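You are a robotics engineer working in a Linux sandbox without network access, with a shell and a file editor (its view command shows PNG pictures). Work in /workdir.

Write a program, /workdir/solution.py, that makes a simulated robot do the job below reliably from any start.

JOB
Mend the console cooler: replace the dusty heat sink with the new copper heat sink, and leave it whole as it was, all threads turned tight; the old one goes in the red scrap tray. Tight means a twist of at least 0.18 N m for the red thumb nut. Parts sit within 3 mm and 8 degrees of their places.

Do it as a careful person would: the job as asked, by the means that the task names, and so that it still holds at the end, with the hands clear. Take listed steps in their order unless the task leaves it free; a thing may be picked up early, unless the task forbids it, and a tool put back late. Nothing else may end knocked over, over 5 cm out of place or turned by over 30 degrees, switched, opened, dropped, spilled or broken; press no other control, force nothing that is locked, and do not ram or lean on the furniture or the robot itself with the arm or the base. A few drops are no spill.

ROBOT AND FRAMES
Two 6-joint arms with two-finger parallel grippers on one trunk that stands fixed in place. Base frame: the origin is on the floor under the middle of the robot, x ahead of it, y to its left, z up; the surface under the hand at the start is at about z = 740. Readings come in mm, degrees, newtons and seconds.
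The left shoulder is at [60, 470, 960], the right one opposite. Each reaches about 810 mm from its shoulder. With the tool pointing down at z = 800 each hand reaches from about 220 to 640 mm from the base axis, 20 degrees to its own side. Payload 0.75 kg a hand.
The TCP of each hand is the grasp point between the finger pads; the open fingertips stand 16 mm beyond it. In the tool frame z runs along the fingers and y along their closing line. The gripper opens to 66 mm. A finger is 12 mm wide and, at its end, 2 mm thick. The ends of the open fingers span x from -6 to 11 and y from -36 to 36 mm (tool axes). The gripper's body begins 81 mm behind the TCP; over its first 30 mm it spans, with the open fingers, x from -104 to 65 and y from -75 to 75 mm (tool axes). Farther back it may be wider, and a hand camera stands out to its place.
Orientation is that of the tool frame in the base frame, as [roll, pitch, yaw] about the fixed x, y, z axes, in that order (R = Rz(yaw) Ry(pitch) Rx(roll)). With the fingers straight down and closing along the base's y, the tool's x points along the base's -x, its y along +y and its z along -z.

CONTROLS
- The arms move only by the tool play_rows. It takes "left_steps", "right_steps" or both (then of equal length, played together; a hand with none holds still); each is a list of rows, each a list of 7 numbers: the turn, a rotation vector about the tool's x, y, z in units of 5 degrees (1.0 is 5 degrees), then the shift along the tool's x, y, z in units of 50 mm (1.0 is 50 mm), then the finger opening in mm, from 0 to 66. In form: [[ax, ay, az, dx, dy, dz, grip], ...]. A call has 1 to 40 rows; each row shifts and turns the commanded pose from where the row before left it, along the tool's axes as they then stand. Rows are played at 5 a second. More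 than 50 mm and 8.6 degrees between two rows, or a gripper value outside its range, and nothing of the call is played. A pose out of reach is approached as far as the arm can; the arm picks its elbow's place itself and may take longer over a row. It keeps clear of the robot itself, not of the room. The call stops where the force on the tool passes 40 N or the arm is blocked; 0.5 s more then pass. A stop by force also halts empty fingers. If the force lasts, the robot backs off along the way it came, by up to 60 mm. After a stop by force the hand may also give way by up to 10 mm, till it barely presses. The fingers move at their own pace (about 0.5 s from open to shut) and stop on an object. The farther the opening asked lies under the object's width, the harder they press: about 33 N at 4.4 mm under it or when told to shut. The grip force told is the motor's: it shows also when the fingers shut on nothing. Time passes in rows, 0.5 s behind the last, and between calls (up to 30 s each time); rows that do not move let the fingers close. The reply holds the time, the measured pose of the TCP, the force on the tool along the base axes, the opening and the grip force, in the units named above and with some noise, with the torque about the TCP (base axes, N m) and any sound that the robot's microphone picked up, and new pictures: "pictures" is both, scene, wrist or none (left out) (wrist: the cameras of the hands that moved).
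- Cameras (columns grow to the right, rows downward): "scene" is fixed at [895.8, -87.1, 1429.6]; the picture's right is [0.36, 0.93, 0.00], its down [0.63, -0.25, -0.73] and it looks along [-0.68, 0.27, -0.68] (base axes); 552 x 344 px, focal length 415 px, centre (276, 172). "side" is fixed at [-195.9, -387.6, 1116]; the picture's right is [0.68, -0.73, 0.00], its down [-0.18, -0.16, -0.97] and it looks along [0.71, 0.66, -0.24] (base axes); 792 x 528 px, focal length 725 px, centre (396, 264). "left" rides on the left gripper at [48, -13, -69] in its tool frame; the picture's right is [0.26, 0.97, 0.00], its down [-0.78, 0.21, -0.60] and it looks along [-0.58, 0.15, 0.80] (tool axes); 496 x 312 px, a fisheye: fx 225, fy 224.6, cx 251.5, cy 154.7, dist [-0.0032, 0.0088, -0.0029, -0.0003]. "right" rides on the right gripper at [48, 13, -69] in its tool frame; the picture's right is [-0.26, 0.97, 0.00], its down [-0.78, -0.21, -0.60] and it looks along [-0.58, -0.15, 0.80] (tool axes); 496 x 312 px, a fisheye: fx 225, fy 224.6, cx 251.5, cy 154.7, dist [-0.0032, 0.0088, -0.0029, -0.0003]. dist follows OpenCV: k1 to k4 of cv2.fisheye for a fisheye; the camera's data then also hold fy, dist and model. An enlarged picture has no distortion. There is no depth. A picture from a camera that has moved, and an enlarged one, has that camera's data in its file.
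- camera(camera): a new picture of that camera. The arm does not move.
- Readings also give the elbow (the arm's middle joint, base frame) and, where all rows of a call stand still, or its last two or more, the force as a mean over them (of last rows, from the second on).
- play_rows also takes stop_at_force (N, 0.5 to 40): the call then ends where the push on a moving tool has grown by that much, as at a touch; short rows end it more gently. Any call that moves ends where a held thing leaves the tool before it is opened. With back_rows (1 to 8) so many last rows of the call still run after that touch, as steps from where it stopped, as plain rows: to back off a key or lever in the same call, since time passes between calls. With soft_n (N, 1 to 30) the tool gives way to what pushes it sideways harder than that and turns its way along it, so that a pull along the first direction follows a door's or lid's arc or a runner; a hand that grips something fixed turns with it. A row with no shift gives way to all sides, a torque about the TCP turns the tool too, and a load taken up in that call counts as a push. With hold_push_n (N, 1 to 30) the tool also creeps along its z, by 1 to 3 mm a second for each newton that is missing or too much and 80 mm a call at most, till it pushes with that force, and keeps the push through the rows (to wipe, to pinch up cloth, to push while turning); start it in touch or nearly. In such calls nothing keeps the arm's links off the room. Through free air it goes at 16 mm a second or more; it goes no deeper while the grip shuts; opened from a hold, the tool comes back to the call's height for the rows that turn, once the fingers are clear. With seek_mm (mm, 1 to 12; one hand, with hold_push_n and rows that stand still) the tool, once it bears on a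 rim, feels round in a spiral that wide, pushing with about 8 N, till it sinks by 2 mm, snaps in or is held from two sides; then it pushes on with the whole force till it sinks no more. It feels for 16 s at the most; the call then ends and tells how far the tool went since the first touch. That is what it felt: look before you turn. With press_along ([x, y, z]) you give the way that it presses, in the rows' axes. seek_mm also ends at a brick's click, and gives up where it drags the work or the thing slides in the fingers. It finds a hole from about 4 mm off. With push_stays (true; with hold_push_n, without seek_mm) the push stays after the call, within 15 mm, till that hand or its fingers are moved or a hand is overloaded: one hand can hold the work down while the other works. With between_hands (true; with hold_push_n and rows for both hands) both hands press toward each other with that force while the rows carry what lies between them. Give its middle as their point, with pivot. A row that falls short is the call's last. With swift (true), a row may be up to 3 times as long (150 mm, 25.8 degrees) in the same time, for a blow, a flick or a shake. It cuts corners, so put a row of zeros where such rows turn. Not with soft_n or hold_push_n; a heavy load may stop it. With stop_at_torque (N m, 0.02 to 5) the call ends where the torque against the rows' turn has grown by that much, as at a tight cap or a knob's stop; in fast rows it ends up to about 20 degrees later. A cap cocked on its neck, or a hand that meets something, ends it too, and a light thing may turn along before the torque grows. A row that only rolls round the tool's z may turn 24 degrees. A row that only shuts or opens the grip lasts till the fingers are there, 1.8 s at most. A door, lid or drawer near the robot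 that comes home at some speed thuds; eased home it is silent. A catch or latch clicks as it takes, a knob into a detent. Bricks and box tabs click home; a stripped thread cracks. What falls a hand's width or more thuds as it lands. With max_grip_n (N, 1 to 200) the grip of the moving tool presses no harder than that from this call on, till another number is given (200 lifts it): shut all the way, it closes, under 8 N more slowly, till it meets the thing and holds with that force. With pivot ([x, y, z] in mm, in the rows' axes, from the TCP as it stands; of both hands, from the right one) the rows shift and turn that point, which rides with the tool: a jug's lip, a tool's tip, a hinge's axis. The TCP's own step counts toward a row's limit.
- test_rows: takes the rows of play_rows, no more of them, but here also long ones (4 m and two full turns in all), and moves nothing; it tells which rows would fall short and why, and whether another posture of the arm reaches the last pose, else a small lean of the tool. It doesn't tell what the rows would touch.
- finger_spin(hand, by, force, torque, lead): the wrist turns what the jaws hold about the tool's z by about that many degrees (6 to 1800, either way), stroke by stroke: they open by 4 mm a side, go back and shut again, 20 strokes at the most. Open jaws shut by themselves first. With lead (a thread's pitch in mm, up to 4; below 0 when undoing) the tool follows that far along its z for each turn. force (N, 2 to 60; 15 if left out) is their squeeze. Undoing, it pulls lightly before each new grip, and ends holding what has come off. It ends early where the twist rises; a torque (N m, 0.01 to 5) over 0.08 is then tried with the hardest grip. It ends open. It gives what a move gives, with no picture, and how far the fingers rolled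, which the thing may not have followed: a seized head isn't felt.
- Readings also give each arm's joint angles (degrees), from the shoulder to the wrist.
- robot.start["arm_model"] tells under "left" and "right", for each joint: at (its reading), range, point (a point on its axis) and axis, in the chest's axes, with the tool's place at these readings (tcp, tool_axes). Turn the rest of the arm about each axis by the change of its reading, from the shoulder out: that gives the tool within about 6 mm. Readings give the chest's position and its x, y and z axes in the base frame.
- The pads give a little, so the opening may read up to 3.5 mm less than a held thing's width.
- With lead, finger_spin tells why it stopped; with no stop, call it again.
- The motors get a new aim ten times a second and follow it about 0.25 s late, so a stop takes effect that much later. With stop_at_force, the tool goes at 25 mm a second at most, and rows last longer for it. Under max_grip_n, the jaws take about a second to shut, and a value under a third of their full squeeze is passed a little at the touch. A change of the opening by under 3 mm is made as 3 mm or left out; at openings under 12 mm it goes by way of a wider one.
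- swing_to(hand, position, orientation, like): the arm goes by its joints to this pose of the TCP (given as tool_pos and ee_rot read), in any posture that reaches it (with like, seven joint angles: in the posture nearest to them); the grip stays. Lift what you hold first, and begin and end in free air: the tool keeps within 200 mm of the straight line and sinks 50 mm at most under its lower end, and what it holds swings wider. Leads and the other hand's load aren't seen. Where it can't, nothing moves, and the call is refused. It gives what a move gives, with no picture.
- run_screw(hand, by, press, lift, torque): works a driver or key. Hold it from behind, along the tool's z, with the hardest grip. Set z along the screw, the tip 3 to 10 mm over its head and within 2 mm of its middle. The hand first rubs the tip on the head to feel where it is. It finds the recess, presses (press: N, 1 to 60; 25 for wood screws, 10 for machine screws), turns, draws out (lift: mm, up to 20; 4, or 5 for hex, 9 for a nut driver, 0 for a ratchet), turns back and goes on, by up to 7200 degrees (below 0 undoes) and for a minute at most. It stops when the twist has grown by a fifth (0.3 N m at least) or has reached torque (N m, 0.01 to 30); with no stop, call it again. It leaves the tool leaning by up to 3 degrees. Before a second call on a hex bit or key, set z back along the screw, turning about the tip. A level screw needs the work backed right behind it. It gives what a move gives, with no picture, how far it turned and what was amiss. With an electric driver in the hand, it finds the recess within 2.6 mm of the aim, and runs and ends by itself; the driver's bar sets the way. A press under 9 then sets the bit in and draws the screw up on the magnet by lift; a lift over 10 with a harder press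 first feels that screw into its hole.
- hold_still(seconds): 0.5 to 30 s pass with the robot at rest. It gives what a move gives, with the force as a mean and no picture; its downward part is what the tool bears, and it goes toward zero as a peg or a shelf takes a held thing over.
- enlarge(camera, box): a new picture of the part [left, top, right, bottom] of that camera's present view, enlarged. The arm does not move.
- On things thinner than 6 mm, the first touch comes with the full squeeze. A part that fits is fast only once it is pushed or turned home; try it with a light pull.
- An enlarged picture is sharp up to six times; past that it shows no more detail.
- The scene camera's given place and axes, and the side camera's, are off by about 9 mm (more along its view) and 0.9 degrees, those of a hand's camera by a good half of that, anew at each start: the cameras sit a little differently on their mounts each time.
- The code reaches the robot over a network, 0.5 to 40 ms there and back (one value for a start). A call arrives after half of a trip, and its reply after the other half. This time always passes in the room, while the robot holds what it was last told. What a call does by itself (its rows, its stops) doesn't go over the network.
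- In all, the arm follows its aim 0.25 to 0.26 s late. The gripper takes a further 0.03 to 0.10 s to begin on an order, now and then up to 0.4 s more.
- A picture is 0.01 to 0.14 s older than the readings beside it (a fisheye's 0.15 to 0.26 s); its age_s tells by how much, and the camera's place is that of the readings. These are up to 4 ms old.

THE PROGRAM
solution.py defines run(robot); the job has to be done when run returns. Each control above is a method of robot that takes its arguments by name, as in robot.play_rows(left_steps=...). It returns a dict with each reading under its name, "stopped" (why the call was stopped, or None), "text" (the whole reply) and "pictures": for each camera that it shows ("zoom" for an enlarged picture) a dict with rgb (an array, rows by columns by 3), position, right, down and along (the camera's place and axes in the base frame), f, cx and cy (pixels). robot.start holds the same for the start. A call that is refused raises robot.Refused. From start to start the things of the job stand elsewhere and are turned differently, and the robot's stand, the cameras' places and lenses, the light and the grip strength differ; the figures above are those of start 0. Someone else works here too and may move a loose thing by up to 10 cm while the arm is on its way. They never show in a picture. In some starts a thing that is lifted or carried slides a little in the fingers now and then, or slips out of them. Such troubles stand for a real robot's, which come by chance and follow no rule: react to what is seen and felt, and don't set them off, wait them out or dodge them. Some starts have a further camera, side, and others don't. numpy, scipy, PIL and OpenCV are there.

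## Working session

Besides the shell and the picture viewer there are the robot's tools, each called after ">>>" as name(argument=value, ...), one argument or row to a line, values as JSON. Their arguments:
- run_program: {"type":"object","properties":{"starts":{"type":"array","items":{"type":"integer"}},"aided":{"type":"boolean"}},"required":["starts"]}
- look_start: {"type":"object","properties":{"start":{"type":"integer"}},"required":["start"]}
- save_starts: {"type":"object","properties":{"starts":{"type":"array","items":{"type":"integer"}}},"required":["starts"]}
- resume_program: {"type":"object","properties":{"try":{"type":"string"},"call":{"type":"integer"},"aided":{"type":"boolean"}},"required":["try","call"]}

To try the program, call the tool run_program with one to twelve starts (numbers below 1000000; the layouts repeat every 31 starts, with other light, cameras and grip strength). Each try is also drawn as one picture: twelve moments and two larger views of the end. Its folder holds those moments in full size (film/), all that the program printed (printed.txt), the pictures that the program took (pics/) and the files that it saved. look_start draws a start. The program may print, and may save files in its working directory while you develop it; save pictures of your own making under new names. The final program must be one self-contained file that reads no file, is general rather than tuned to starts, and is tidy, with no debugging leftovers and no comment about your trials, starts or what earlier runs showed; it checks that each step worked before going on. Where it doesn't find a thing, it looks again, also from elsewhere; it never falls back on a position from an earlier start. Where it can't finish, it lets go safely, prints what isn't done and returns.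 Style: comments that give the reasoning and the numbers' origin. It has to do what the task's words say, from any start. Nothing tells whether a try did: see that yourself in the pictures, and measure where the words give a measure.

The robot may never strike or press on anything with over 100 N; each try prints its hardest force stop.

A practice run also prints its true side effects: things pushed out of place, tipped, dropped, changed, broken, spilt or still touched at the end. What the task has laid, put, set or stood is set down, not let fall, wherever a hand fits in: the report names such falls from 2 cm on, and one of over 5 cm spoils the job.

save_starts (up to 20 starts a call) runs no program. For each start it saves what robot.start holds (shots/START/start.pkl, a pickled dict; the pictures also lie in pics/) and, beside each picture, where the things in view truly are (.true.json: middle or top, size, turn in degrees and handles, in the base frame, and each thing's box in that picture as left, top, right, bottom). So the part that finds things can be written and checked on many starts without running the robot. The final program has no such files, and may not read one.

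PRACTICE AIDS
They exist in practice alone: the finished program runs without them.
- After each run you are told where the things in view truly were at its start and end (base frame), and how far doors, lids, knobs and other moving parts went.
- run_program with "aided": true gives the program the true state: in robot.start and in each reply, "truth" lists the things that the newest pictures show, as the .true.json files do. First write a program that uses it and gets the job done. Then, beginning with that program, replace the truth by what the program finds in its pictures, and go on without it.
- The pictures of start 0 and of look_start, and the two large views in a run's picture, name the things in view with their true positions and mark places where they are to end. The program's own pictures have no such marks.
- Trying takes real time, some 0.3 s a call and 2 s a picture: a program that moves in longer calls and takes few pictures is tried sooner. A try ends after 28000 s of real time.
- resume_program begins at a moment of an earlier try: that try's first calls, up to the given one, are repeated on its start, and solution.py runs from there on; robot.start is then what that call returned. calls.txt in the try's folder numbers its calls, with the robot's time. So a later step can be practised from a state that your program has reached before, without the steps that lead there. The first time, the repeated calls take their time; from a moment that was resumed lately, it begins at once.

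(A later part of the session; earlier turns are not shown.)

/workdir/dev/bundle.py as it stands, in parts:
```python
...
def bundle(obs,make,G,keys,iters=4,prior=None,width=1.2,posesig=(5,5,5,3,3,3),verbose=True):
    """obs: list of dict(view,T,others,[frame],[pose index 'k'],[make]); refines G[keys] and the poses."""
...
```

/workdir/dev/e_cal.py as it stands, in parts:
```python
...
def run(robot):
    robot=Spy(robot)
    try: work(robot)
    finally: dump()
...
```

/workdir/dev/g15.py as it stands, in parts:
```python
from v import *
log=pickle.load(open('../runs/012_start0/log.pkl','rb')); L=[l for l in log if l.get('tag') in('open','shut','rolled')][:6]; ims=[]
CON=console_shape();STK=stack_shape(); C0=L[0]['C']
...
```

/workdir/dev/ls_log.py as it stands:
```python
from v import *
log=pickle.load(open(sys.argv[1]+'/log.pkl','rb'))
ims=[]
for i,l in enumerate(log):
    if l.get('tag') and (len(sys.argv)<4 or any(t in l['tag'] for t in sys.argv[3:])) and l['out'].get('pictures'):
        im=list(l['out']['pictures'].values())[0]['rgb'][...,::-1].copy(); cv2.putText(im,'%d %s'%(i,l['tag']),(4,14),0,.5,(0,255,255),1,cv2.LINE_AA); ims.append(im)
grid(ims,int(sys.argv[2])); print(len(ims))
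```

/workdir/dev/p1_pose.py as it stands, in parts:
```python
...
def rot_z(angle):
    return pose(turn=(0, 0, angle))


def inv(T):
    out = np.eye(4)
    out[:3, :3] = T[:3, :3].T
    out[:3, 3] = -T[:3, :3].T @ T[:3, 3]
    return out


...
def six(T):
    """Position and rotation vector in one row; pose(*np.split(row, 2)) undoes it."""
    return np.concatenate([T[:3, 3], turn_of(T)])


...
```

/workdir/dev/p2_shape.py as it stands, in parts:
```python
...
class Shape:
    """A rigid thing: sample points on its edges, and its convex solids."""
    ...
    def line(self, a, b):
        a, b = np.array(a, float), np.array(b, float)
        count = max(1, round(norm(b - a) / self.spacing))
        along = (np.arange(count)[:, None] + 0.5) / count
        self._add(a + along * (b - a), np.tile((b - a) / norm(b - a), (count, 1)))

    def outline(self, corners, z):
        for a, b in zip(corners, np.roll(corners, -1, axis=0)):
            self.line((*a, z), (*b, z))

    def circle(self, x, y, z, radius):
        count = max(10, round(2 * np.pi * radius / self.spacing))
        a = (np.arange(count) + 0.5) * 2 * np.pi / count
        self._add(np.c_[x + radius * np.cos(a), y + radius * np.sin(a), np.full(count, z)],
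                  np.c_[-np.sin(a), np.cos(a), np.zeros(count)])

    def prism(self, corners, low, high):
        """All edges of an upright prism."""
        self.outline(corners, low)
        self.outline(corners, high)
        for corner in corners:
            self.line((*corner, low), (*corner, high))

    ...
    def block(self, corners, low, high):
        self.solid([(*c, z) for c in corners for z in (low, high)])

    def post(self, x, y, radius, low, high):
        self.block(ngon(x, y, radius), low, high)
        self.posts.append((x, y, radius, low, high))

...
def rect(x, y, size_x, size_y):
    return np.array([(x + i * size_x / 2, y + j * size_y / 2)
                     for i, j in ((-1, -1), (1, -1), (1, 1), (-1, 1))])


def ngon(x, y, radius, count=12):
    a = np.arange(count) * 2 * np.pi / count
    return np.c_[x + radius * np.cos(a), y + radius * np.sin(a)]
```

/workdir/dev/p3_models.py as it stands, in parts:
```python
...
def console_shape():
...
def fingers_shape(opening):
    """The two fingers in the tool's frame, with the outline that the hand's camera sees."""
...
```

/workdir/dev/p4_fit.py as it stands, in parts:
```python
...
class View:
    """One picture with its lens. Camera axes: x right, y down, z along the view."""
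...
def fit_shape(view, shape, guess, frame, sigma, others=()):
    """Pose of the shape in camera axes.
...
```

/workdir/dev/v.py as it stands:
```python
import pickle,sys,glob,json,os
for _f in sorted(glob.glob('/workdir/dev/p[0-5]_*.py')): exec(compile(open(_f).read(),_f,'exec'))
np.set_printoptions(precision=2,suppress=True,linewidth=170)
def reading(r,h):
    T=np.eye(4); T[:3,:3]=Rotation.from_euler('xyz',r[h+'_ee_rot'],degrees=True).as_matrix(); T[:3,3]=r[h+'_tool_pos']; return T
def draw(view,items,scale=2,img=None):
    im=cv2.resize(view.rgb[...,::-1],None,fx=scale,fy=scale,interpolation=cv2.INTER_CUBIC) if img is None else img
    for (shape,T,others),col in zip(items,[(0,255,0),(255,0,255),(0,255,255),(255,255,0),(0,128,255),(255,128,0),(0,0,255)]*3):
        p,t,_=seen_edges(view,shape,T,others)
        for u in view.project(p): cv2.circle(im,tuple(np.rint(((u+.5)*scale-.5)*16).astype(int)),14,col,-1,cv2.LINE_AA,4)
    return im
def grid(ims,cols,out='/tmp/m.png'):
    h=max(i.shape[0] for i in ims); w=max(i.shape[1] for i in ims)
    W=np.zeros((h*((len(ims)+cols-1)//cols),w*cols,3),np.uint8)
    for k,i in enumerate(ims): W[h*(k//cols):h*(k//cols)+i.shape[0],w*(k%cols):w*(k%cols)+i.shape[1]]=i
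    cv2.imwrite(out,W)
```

>>> run_program(
  starts=[0],
  aided=true,
)

```text
start 0: the program ran to its end; ended at 614 s after 405 calls; force stops 0; side effects: none; picture: runs/014_start0/film.png
truly, at the start (base frame, mm): open games console middle [369.0, 101.0, 801.0], turned -86.0 degrees; copper heat sink middle [449.0, -75.0, 768.0], turned -17.0 degrees; blue air collar middle [374.0, 102.0, 813.0], turned -86.0 degrees; processor fan middle [374.0, 102.0, 822.0], turned -86.0 degrees; clamp bar middle [374.0, 102.0, 834.0], turned -86.0 degrees; red thumb nut middle [371.0, 149.0, 846.0], turned -86.0 degrees; red thumb nut middle [377.0, 54.0, 846.0], turned -86.0 degrees; dusty heat sink middle [374.0, 102.0, 787.0], turned -86.0 degrees; scrap tray top [416.0, 305.0, 756.0], turned -91.0 degrees; beige job board middle [356.0, 62.0, 746.0], turned -91.0 degrees; console cooler leaflet middle [635.0, 13.0, 873.0], turned -102.0 degrees; red scrap tray middle [416.0, 305.0, 766.0], turned -91.0 degrees
truly, at the end (base frame, mm): open games console middle [367.0, 102.0, 801.0], turned -87.0 degrees; copper heat sink middle [449.0, -75.0, 768.0], turned -17.0 degrees; blue air collar middle [322.0, 296.0, 762.0], turned -90.0 degrees; processor fan middle [405.0, 410.0, 747.0], turned -92.0 degrees; clamp bar middle [267.0, 262.0, 756.0], turned -91.0 degrees; red thumb nut middle [268.0, 347.0, 759.0], turned -107.0 degrees; red thumb nut middle [274.0, 403.0, 747.0], turned -63.0 degrees; dusty heat sink middle [419.0, 305.0, 772.0], turned -92.0 degrees; scrap tray top [419.0, 306.0, 756.0], turned -91.0 degrees; beige job board middle [356.0, 62.0, 746.0], turned -91.0 degrees; red scrap tray middle [419.0, 306.0, 766.0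], turned -91.0 degrees; console cooler leaflet middle [635.0, 13.0, 873.0], turned -102.0 degrees
  1.06 -3.36 -0.6   1.72 -0.18 -0.09  0.01 -0.15  0.13  0.16  0.13  0.09  0.03 -0.02] 0.6711745401399063
nut off t 120.6  F [-8.4, 9.6, 3.1] o 26.6 
 lift8 t 122.2 [ 0.57 -0.19 -7.05] F [-0.1, 0.0, -5.9] o 26.6 
 lifted t 124.0 [  1.44   0.1  -29.58] F [-0.2, 1.2, -5.5] o 26.6 
 set t 135.2 [ 0.05 -1.82  1.37] F [-2.8, -0.6, 11.9] o 26.8 
   TRUTH [('umb nut', [268.0, 347.0, 759.0], -107.0, 0), ('umb nut', [377.0, 54.0, 846.0], -86.0, 0)]
nut off t 260.6  F [-0.7, 0.8, 3.8] o 26.8 
 lift8 t 262.1 [-0.74  0.59 -2.7 ] F [0.7, -0.4, -5.7] o 26.8 
 lifted t 264.1 [ -1.03   0.59 -25.61] F [2.7, -3.0, -5.4] o 26.8 
 set t 275.5 [ 0.29 -1.35  0.46] F [-6.2, 0.1, 11.9] o 26.8 
   TRUTH [('umb nut', [268.0, 347.0, 759.0], -107.0, 0), ('umb nut', [274.0, 403.0, 747.0], -63.0, 0)]
bar down t 313.0 [-0.55  0.3  -0.23] F [3.2, -2.8, 2.0] o 29.8 
 shut t 315.6 [-0.26 -0.23  0.74] F [-1.3, 3.1, 2.0] o 15.2 
 lift8 t 317.2 [ 0.49  0.19 -4.29] F [-0.4, -0.1, -6.2] o 15.2 
 lifted t 320.5 [ -0.93  -0.35 -56.04] F [1.6, -1.1, -6.1] o 15.2 
 set t 328.3 [-1.67 -0.16  0.41] F [-1.9, 2.5, 11.6] o 15.2 
   TRUTH [('console', [367.0, 102.0, 801.0], -87.0, 0), ('amp bar', [267.0, 262.0, 756.0], -91.0, 0)]
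fan down t 386.5 [ 0.21  0.77 -0.61] F [-3.2, 5.5, 2.0] o 66.0 
 shut t 389.1 [-0.37  0.65 -0.61] F [-5.8, 6.6, 0.2] o 49.2 
 lift8 t 390.4 [ 0.57 -0.9  -5.05] F [0.3, -0.5, -6.6] o 49.2 
 lifted t 393.8 [  2.05   0.06 -56.87] F [0.0, -1.1, -5.4] o 49.2 
 set t 402.6 [-2.21 -0.93 -1.04] F [-6.7, -0.3, 13.1] o 49.2 
   TRUTH [('console', [367.0, 102.0, 801.0], -87.0, 0), ('sor fan', [405.0, 410.0, 747.0], -92.0, 0)]
collar down t 467.5 [0.51 0.54 0.33] F [1.8, -1.8, 3.2] o 66.0 
 shut t 470.1 [1.21 0.7  1.41] F [3.3, -3.6, 5.2] o 53.2 
 lift8 t 471.6 [ 1.03 -0.92 -5.62] F [-0.5, 0.1, -6.2] o 53.2 
 lifted t 474.9 [  1.05  -1.56 -58.1 ] F [0.1, -1.0, -6.5] o 53.2 
 set t 482.7 [-1.18 -0.88  1.25] F [2.4, -1.7, 13.2] o 53.2 
   TRUTH [('console', [367.0, 102.0, 801.0], -87.0, 0), (' collar', [322.0, 296.0, 762.0], -90.0, 0)]
sink down t 541.0 [-0.63 -0.14 -0.3 ] F [-5.0, 7.2, 1.7] o 66.0 
 shut t 543.6 [-2.44  0.19 -0.41] F [-2.9, 3.9, 1.8] o 53.6 
 lift8 t 544.9 [-1.53 -0.6  -1.8 ] F [9.1, -13.7, -7.2] o 53.6 
 lifted t 548.5 [  5.17   0.8  -51.83] F [0.8, -1.6, -7.4] o 53.6 
 set t 556.3 [-3.27  1.29 -0.5 ] F [2.8, -2.0, 10.3] o 53.6 
   TRUTH [('console', [367.0, 102.0, 801.0], -87.0, 0), ('at sink', [449.0, -75.0, 768.0], -17.0, 0), ('at sink', [419.0, 305.0, 772.0], -92.0, 0)]
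```

```bash
cd /workdir/dev; head -c 2000 ../runs/014_start0/printed.txt | tail -n +7; python3 ls_log.py ../runs/014_start0 4 held down
```

```text
nut off t 120.6  F [-8.4, 9.6, 3.1] o 26.6 
 lift8 t 122.2 [ 0.57 -0.19 -7.05] F [-0.1, 0.0, -5.9] o 26.6 
 lifted t 124.0 [  1.44   0.1  -29.58] F [-0.2, 1.2, -5.5] o 26.6 
 set t 135.2 [ 0.05 -1.82  1.37] F [-2.8, -0.6, 11.9] o 26.8 
   TRUTH [('umb nut', [268.0, 347.0, 759.0], -107.0, 0), ('umb nut', [377.0, 54.0, 846.0], -86.0, 0)]
nut off t 260.6  F [-0.7, 0.8, 3.8] o 26.8 
 lift8 t 262.1 [-0.74  0.59 -2.7 ] F [0.7, -0.4, -5.7] o 26.8 
 lifted t 264.1 [ -1.03   0.59 -25.61] F [2.7, -3.0, -5.4] o 26.8 
 set t 275.5 [ 0.29 -1.35  0.46] F [-6.2, 0.1, 11.9] o 26.8 
   TRUTH [('umb nut', [268.0, 347.0, 759.0], -107.0, 0), ('umb nut', [274.0, 403.0, 747.0], -63.0, 0)]
bar down t 313.0 [-0.55  0.3  -0.23] F [3.2, -2.8, 2.0] o 29.8 
 shut t 315.6 [-0.26 -0.23  0.74] F [-1.3, 3.1, 2.0] o 15.2 
 lift8 t 317.2 [ 0.49  0.19 -4.29] F [-0.4, -0.1, -6.2] o 15.2 
 lifted t 320.5 [ -0.93  -0.35 -56.04] F [1.6, -1.1, -6.1] o 15.2 
 set t 328.3 [-1.67 -0.16  0.41] F [-1.9, 2.5, 11.6] o 15.2 
   TRUTH [('console', [367.0, 102.0, 801.0], -87.0, 0), ('amp bar', [267.0, 262.0, 756.0], -91.0, 0)]
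fan down t 386.5 [ 0.21  0.77 -0.61] F [-3.2, 5.5, 2.0] o 66.0 
 shut t 389.1 [-0.37  0.65 -0.61] F [-5.8, 6.6, 0.2] o 49.2 
 lift8 t 390.4 [ 0.57 -0.9  -5.05] F [0.3, -0.5, -6.6] o 49.2 
 lifted t 393.8 [  2.05   0.06 -56.87] F [0.0, -1.1, -5.4] o 49.2 
 set t 402.6 [-2.21 -0.93 -1.04] F [-6.7, -0.3, 13.1] o 49.2 
   TRUTH [('console', [367.0, 102.0, 801.0], -87.0, 0), ('sor fan', [405.0, 410.0, 747.0], -92.0, 0)]
collar down t 467.5 [0.51 0.54 0.33] F [1.8, -1.8, 3.2] o 66.0 
 shut t 470.1 [1.21 0.7  1.41] F [3.3, -3.6, 5.2] o 53.2 
 lift8 t 471.6 [ 1.03 -0.92 -5.62] F [-0.5, 0.1, -6.2] o 53.2 
 lifted t 474.9 [  1.05 10
```

View /tmp/m.png

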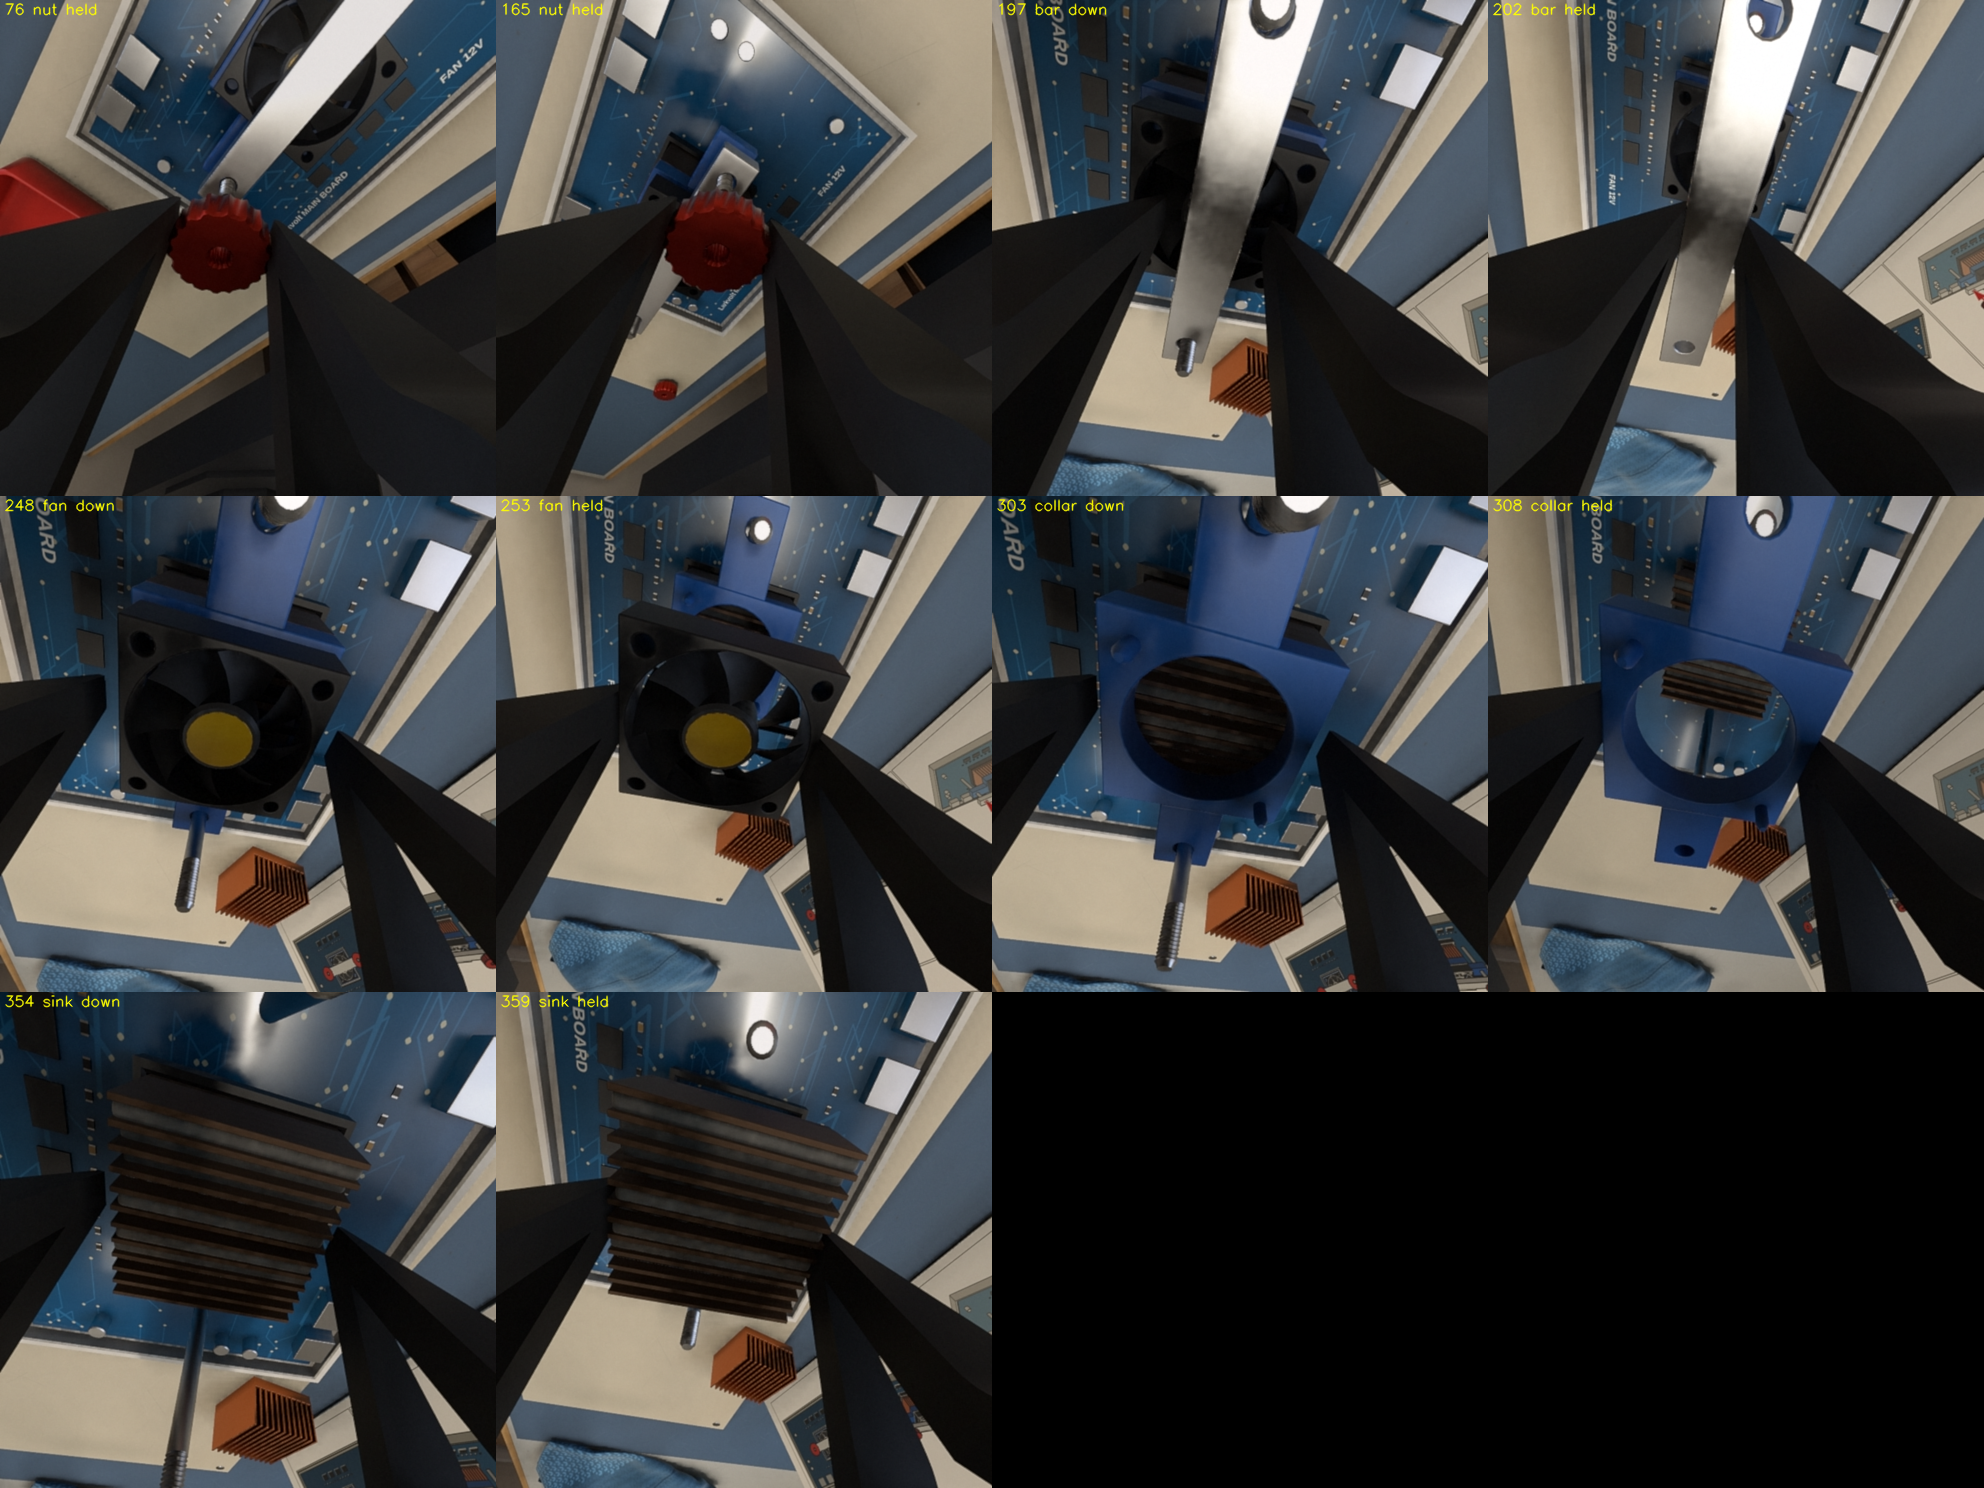

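```bash
cd /workdir/dev; cat > show.py <<'E'
from v import *
log=pickle.load(open(sys.argv[1]+'/log.pkl','rb')); ims=[]
for i in map(int,sys.argv[3:]):
    l=log[i]; im=list(l['out']['pictures'].values())[0]['rgb'][...,::-1].copy(); im=np.clip((im/255.)**.7*255,0,255).astype(np.uint8); cv2.putText(im,'%d %s'%(i,l.get('tag')),(4,14),0,.5,(0,255,255),1,cv2.LINE_AA); ims.append(im)
grid(ims,int(sys.argv[2]))
E
python3 - <<'E'
import pickle
log=pickle.load(open('/workdir/runs/014_start0/log.pkl','rb')); D={}
for i,l in enumerate(log):
    if l.get('tag'): D.setdefault(l['tag'],[]).append(i)
print(D)
import subprocess
subprocess.run(['python3','show.py','../runs/014_start0','4']+[str(i) for i in D['nut'][:2]+D['bar'][:2]+D['fan'][:2]+D['collar'][:2]+D['sink'][:1]+D['after sink'][:3]],cwd='/workdir/dev')
E
```

```text
{'open': [23, 30, 37, 44, 51, 58, 67, 106, 115, 124, 132, 139, 148, 157], 'nut held': [76, 165], 'nut': [88, 91, 94, 97], 'bar on': [177, 180, 183, 186], 'bar hover': [189], 'bar down': [197], 'bar held': [202], 'bar': [214, 217, 220, 223], 'after bar': [227, 230, 233, 236], 'fan hover': [240], 'fan down': [248], 'fan held': [253], 'fan': [265, 268, 271, 274, 278], 'after fan': [282, 285, 288, 291], 'collar hover': [295], 'collar down': [303], 'collar held': [308], 'collar': [320, 323, 326, 329], 'after collar': [333, 336, 339, 342], 'sink hover': [346], 'sink down': [354], 'sink held': [359], 'sink': [371, 374, 377, 380, 384], 'after sink': [388, 391, 394, 397, 400, 403]}
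```

View /tmp/m.png

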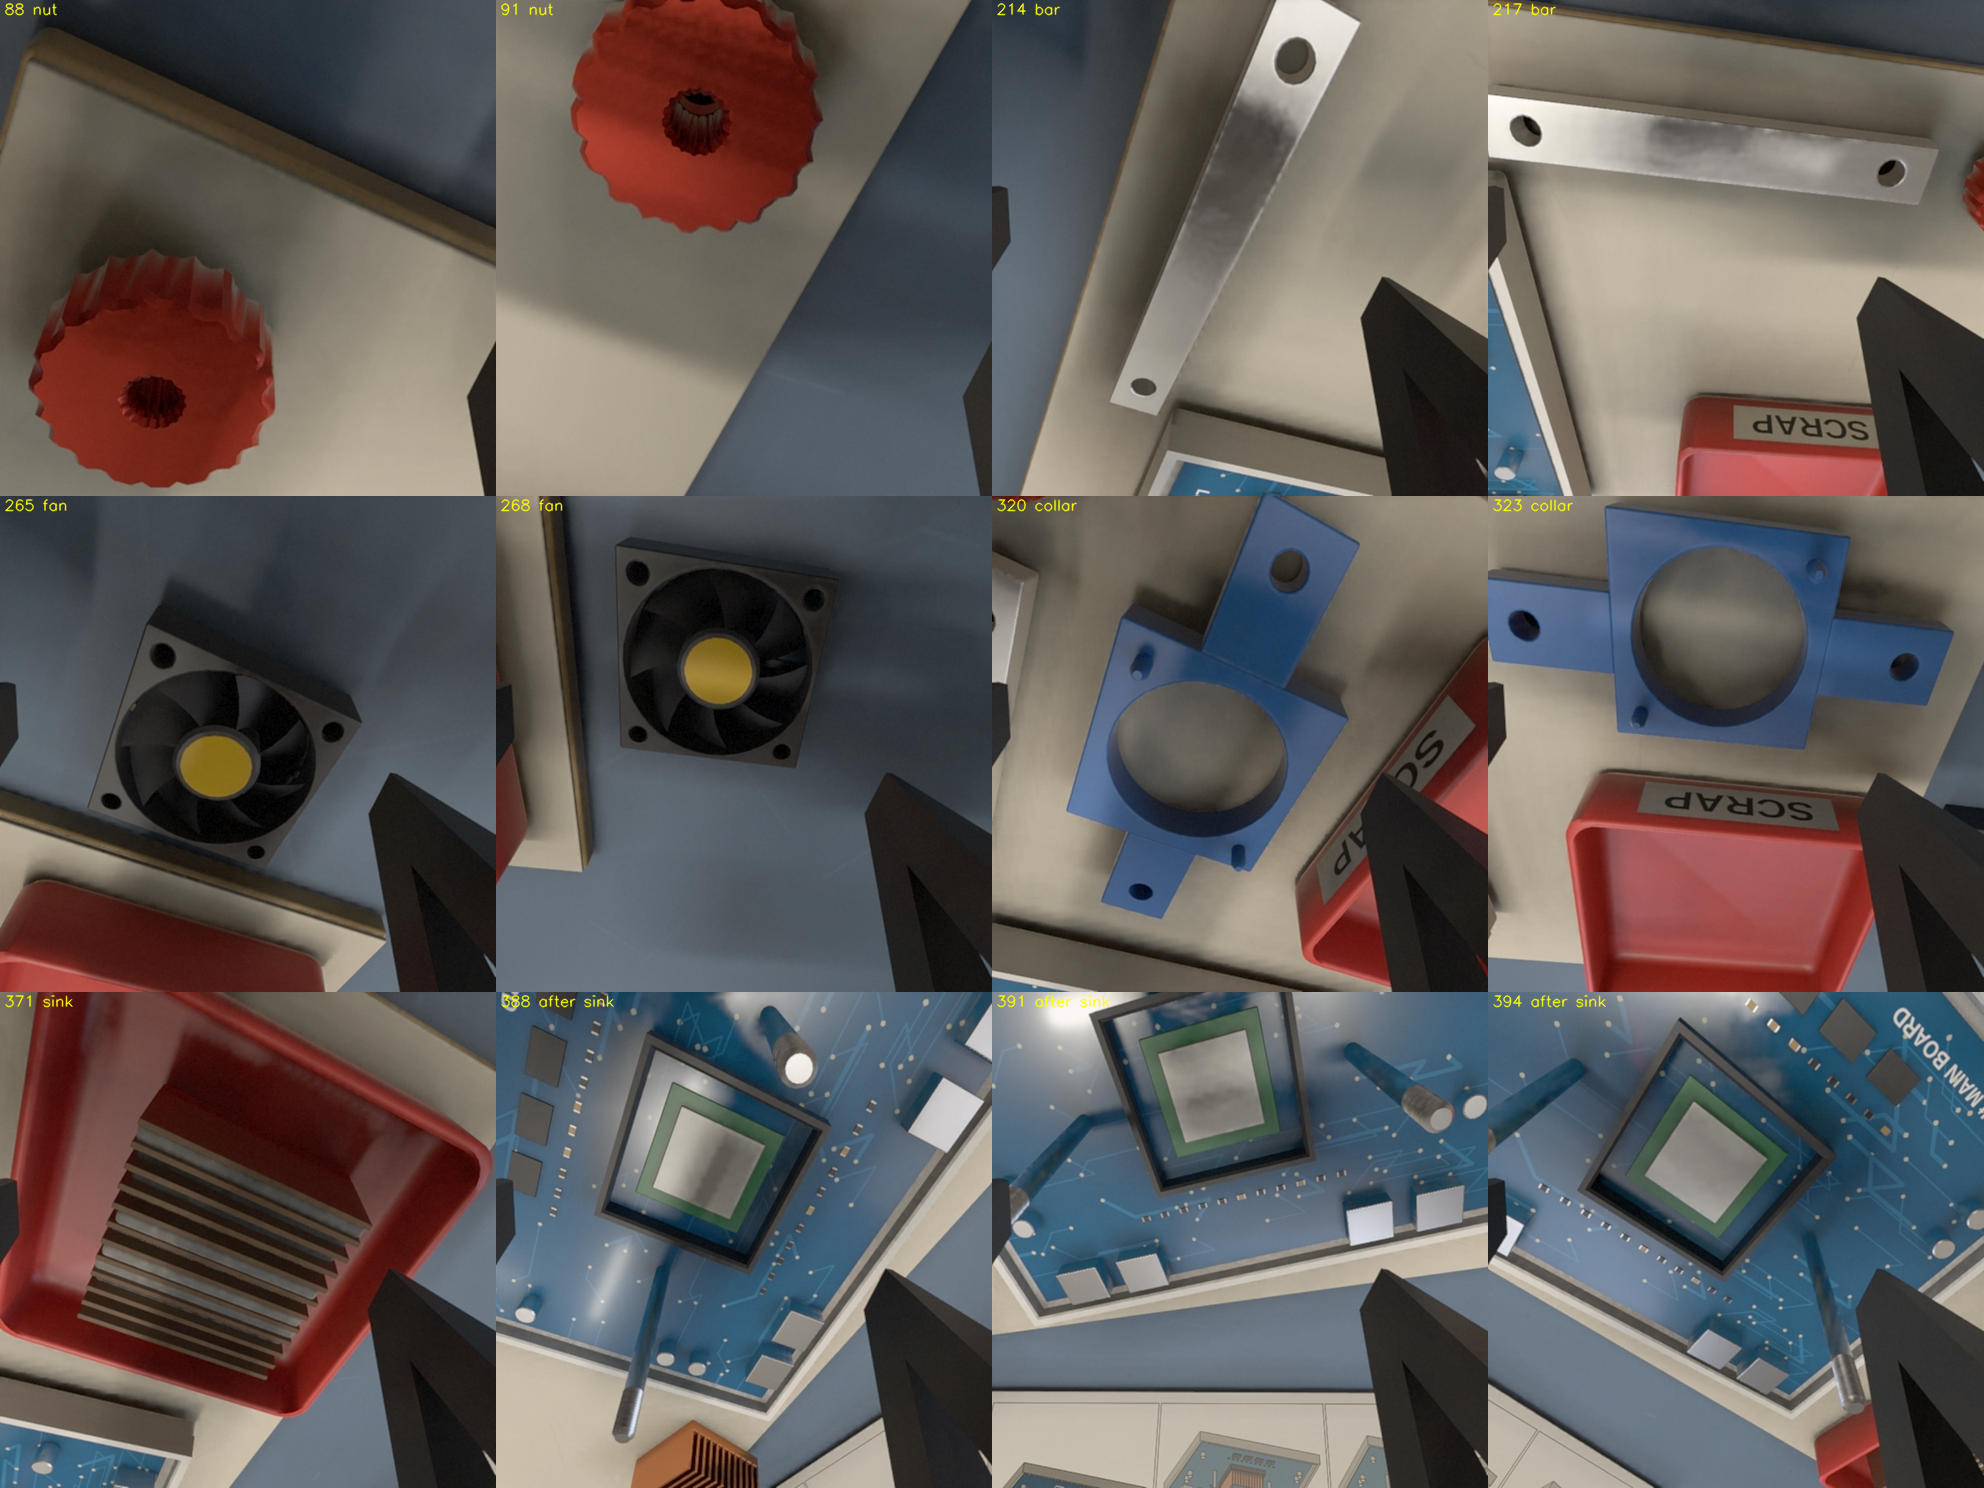

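```bash
cd /workdir/dev; cat > g16.py <<'E'
from bundle import *
log=pickle.load(open('../runs/014_start0/log.pkl','rb'))
def con(G):
    s=console_shape(); s.spacing=2
    for k,z in (('so',G['sz']),('si',G['sz']),('sub',G['subz']),('lid',G['lidz'])): s.outline(rect(0,0,G[k],G[k]),z)
    m=(G['so']+G['si'])/4; w=(G['so']-G['si'])/2
    for r in (rect(m,0,w,G['so']),rect(-m,0,w,G['so']),rect(0,m,G['so'],w),rect(0,-m,G['so'],w)): s.block(r,15,G['sz'])
    for x in (-G['sx'],G['sx']): s.post(x,0,G['sr'],20,G['st']-1.5); s.circle(x,0,G['st'],G['tr'])
    return s
def bar(G):
    s=Shape(1.5); s.prism(rect(0,0,118,16),0,9); s.block(rect(0,0,118,16),0,9)
    for x in (-G['hx'],G['hx']): s.circle(x,0,9,G['hr'])
    return s
def fan(G):
    s=Shape(1.5); s.prism(rect(0,0,50,50),0,15); s.block(rect(0,0,50,50),0,min(G['hubz'],G['stz'],15)-.2)
    for x,y in rect(0,0,2*G['hx'],2*G['hx']): s.circle(x,y,15,G['hr'])
    s.circle(0,0,15,G['bore']); s.circle(0,0,G['hubz'],G['hub']); s.circle(0,0,G['stz'],G['st'])
    return s
def collar(G):
    s=Shape(1.5); s.prism(rect(0,0,54,54),0,12); s.block(rect(0,0,54,54),0,12); s.circle(0,0,12,G['bore'])
    for k in (1,-1):
        r=rect(k*(57.5+27)/2,0,57.5-27,G['aw']); s.prism(r,G['a0'],G['ah']); s.block(r,G['a0'],G['ah']); s.circle(k*G['hx'],0,G['ah'],G['hr'])
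        s.post(k*G['px'],k*G['px'],G['pr'],12,17.5)
    return s
def sink(G):
    s=Shape(1.5); n=11; s.block(rect(0,0,54,54),0,32); s.outline(rect(0,0,54,54),0)
    for c in rect(0,0,54,54): s.line((*c,0),(*c,32))
    for k in range(n):
        x=-27+G['t']/2+k*(54-G['t'])/(n-1)
        for d in (-1,1): s.line((x+d*G['t']/2,-27,32),(x+d*G['t']/2,27,32))
    return s
def nut(G):
    s=Shape(.7); a=np.radians(np.arange(18)*20.)
    pts=np.array([(r*np.cos(b+np.radians(d)),r*np.sin(b+np.radians(d))) for b in a for d,r in ((-G['w'],G['R']),(G['w'],G['R']),(10-G['w2'],G['r']),(10+G['w2'],G['r']))])
    s.outline(pts,15); s.outline(pts,G['z0']); s.block(ngon(0,0,G['r']),G['z0'],15); s.circle(0,0,15,G['hr']); return s
JOBS=dict(
 con=(con,dict(so=62,si=57,sz=25,sub=40,subz=16.5,lid=30,lidz=19,sx=47.5,sr=3,st=98,tr=2.2),('after sink',),None),
 bar=(bar,dict(hx=47.5,hr=3.75),('bar',),None),
 fan=(fan,dict(hx=20,hr=2.75,bore=23,hub=10,hubz=14,st=8.5,stz=14.2),('fan',),None),
 collar=(collar,dict(bore=21,aw=20,ah=7,a0=0,hx=47.5,hr=3.75,px=20,pr=2),('collar',),None),
 sink=(sink,dict(t=1.6),('sink',),None),
 nut=(nut,dict(R=14,r=13,w=2,w2=2.1,z0=5,hr=3.6),('nut',),None))
ims=[]
for name in sys.argv[1:]:
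    mk,G,tags,_=JOBS[name]; obs=[]
    for l in log:
        if l.get('tag') not in tags: continue
        v=View(l['out']['pictures']['zoom']); oth=[(fingers_shape(l['opening']),inv(l['mount']),1.5)]; best=None
        for yw in (range(0,20,4) if name=='nut' else (0,)):
            T=inv(l['cam'])@l['X']@rot_z(yw)
            f=fit_shape(v,mk(G),T,T,[2.5,2.5,.7,.3,.3,2],oth)
            if best is None or f.share>best.share: best=f
        print(name,'%.2f'%best.share,six(inv(l['X'])@l['cam']@best.T)); obs.append(dict(view=v,T=best.T,others=oth))
    for w in (3,2,1.5,1.2,1.0): G=bundle(obs,mk,G,list(G),width=w,posesig=(1,1,.5,.3,.3,1),verbose=w==1.0)
    for o in obs[:2]: ims.append(draw(o['view'],[(mk(G),o['T'],o['others'])],1.3,np.clip((cv2.resize(o['view'].rgb[...,::-1],None,fx=1.3,fy=1.3)/230.)**.65*255,0,255).astype(np.uint8)))
grid(ims,3)
E
python3 g16.py con collar sink; cp /tmp/m.png /tmp/m1.png; python3 g16.py bar fan nut
```

```text
con 0.66 [-0.07 -0.29 -0.14 -0.17 -0.09 -0.04]
con 0.69 [-0.28  0.6  -0.88  0.41  0.07 -0.01]
con 0.60 [-0.79  0.25 -0.26  0.33  0.28 -0.1 ]
con 0.69 [-1.03 -0.13 -0.35 -0.09  0.21 -0.05]
con 0.67 [-0.39 -0.92 -0.83 -0.52 -0.13  0.11]
con 0.66 [-0.02 -0.64 -0.21 -0.17 -0.18  0.07]
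share 0.838 so=61.09(0.04), si=57.00(3.00), sz=24.09(0.06), sub=39.38(0.04), subz=16.67(0.10), lid=29.58(0.04), lidz=18.09(0.10), sx=48.15(0.03), sr=2.89(0.01), st=97.90(0.09), tr=2.03(0.03)
collar 0.50 [ 1.88 -0.79 -0.67 -0.03  0.42  0.88]
collar 0.41 [ 0.82 -0.33 -1.41  0.19  0.04  0.83]
collar 0.44 [ 0.03 -0.53 -0.8  -0.1  -0.33  1.13]
collar 0.45 [ 1.45 -1.7  -1.01  0.21  0.1   0.98]
share 0.785 bore=22.19(0.02), aw=19.82(0.03), ah=12.11(0.04), a0=2.33(0.14), hx=48.12(0.04), hr=3.68(0.03), px=20.10(0.03), pr=1.93(0.03)
sink 0.45 [ 1.22  1.22  0.1  -0.05  0.02 -0.54]
sink 0.46 [ 0.72  2.06  0.13 -0.03  0.01 -0.47]
sink 0.44 [ 0.34  1.43  0.14  0.05 -0.89 -0.51]
sink 0.43 [ 0.69  0.79 -0.02 -0.02  0.27 -0.44]
sink 0.41 [ 1.35 -0.34  0.69 -0.01  0.6  -0.64]
share 0.469 t=1.55(0.01)
bar 0.63 [ 3.16  0.24 -2.03 -0.58  0.05  0.07]
bar 0.79 [ 0.31  0.85 -2.41 -0.53  0.06  0.12]
bar 0.66 [ 0.48  0.05 -1.25 -0.43  0.48  0.23]
bar 0.71 [ 1.5  -1.08 -0.91 -0.53  0.07  0.08]
share 0.813 hx=48.72(0.06), hr=3.87(0.03)
fan 0.53 [ 2.29 -1.06 -0.19 -0.08  0.35 -0.79]
fan 0.57 [ 1.54 -0.48 -0.44 -0.66  0.08 -0.73]
fan 0.64 [ 0.88 -0.74  0.08 -0.22  0.08 -0.65]
fan 0.59 [ 1.44 -1.55 -0.15  0.49  0.1  -0.7 ]
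fan 0.59 [ 2.04 -1.65 -0.14  0.12 -0.01 -0.69]
share 0.828 hx=20.14(0.02), hr=2.52(0.02), bore=23.78(0.01), hub=9.60(0.02), hubz=14.51(0.06), st=8.55(0.02), stz=14.56(0.06)
nut 0.32 [ 2.45 -1.13 -0.88 -0.14  0.17  4.27]
nut 0.38 [ 1.31 -0.97 -1.28 -0.13  0.03  6.71]
nut 0.38 [ 0.66 -1.49 -0.92  0.01 -0.13  7.22]
nut 0.33 [ 1.49 -1.49 -1.    0.06 -0.03  6.66]
share 0.416 R=13.90(0.04), r=13.13(0.04), w=2.74(0.14), w2=3.21(0.19), z0=5.54(0.06), hr=3.47(0.02)
```

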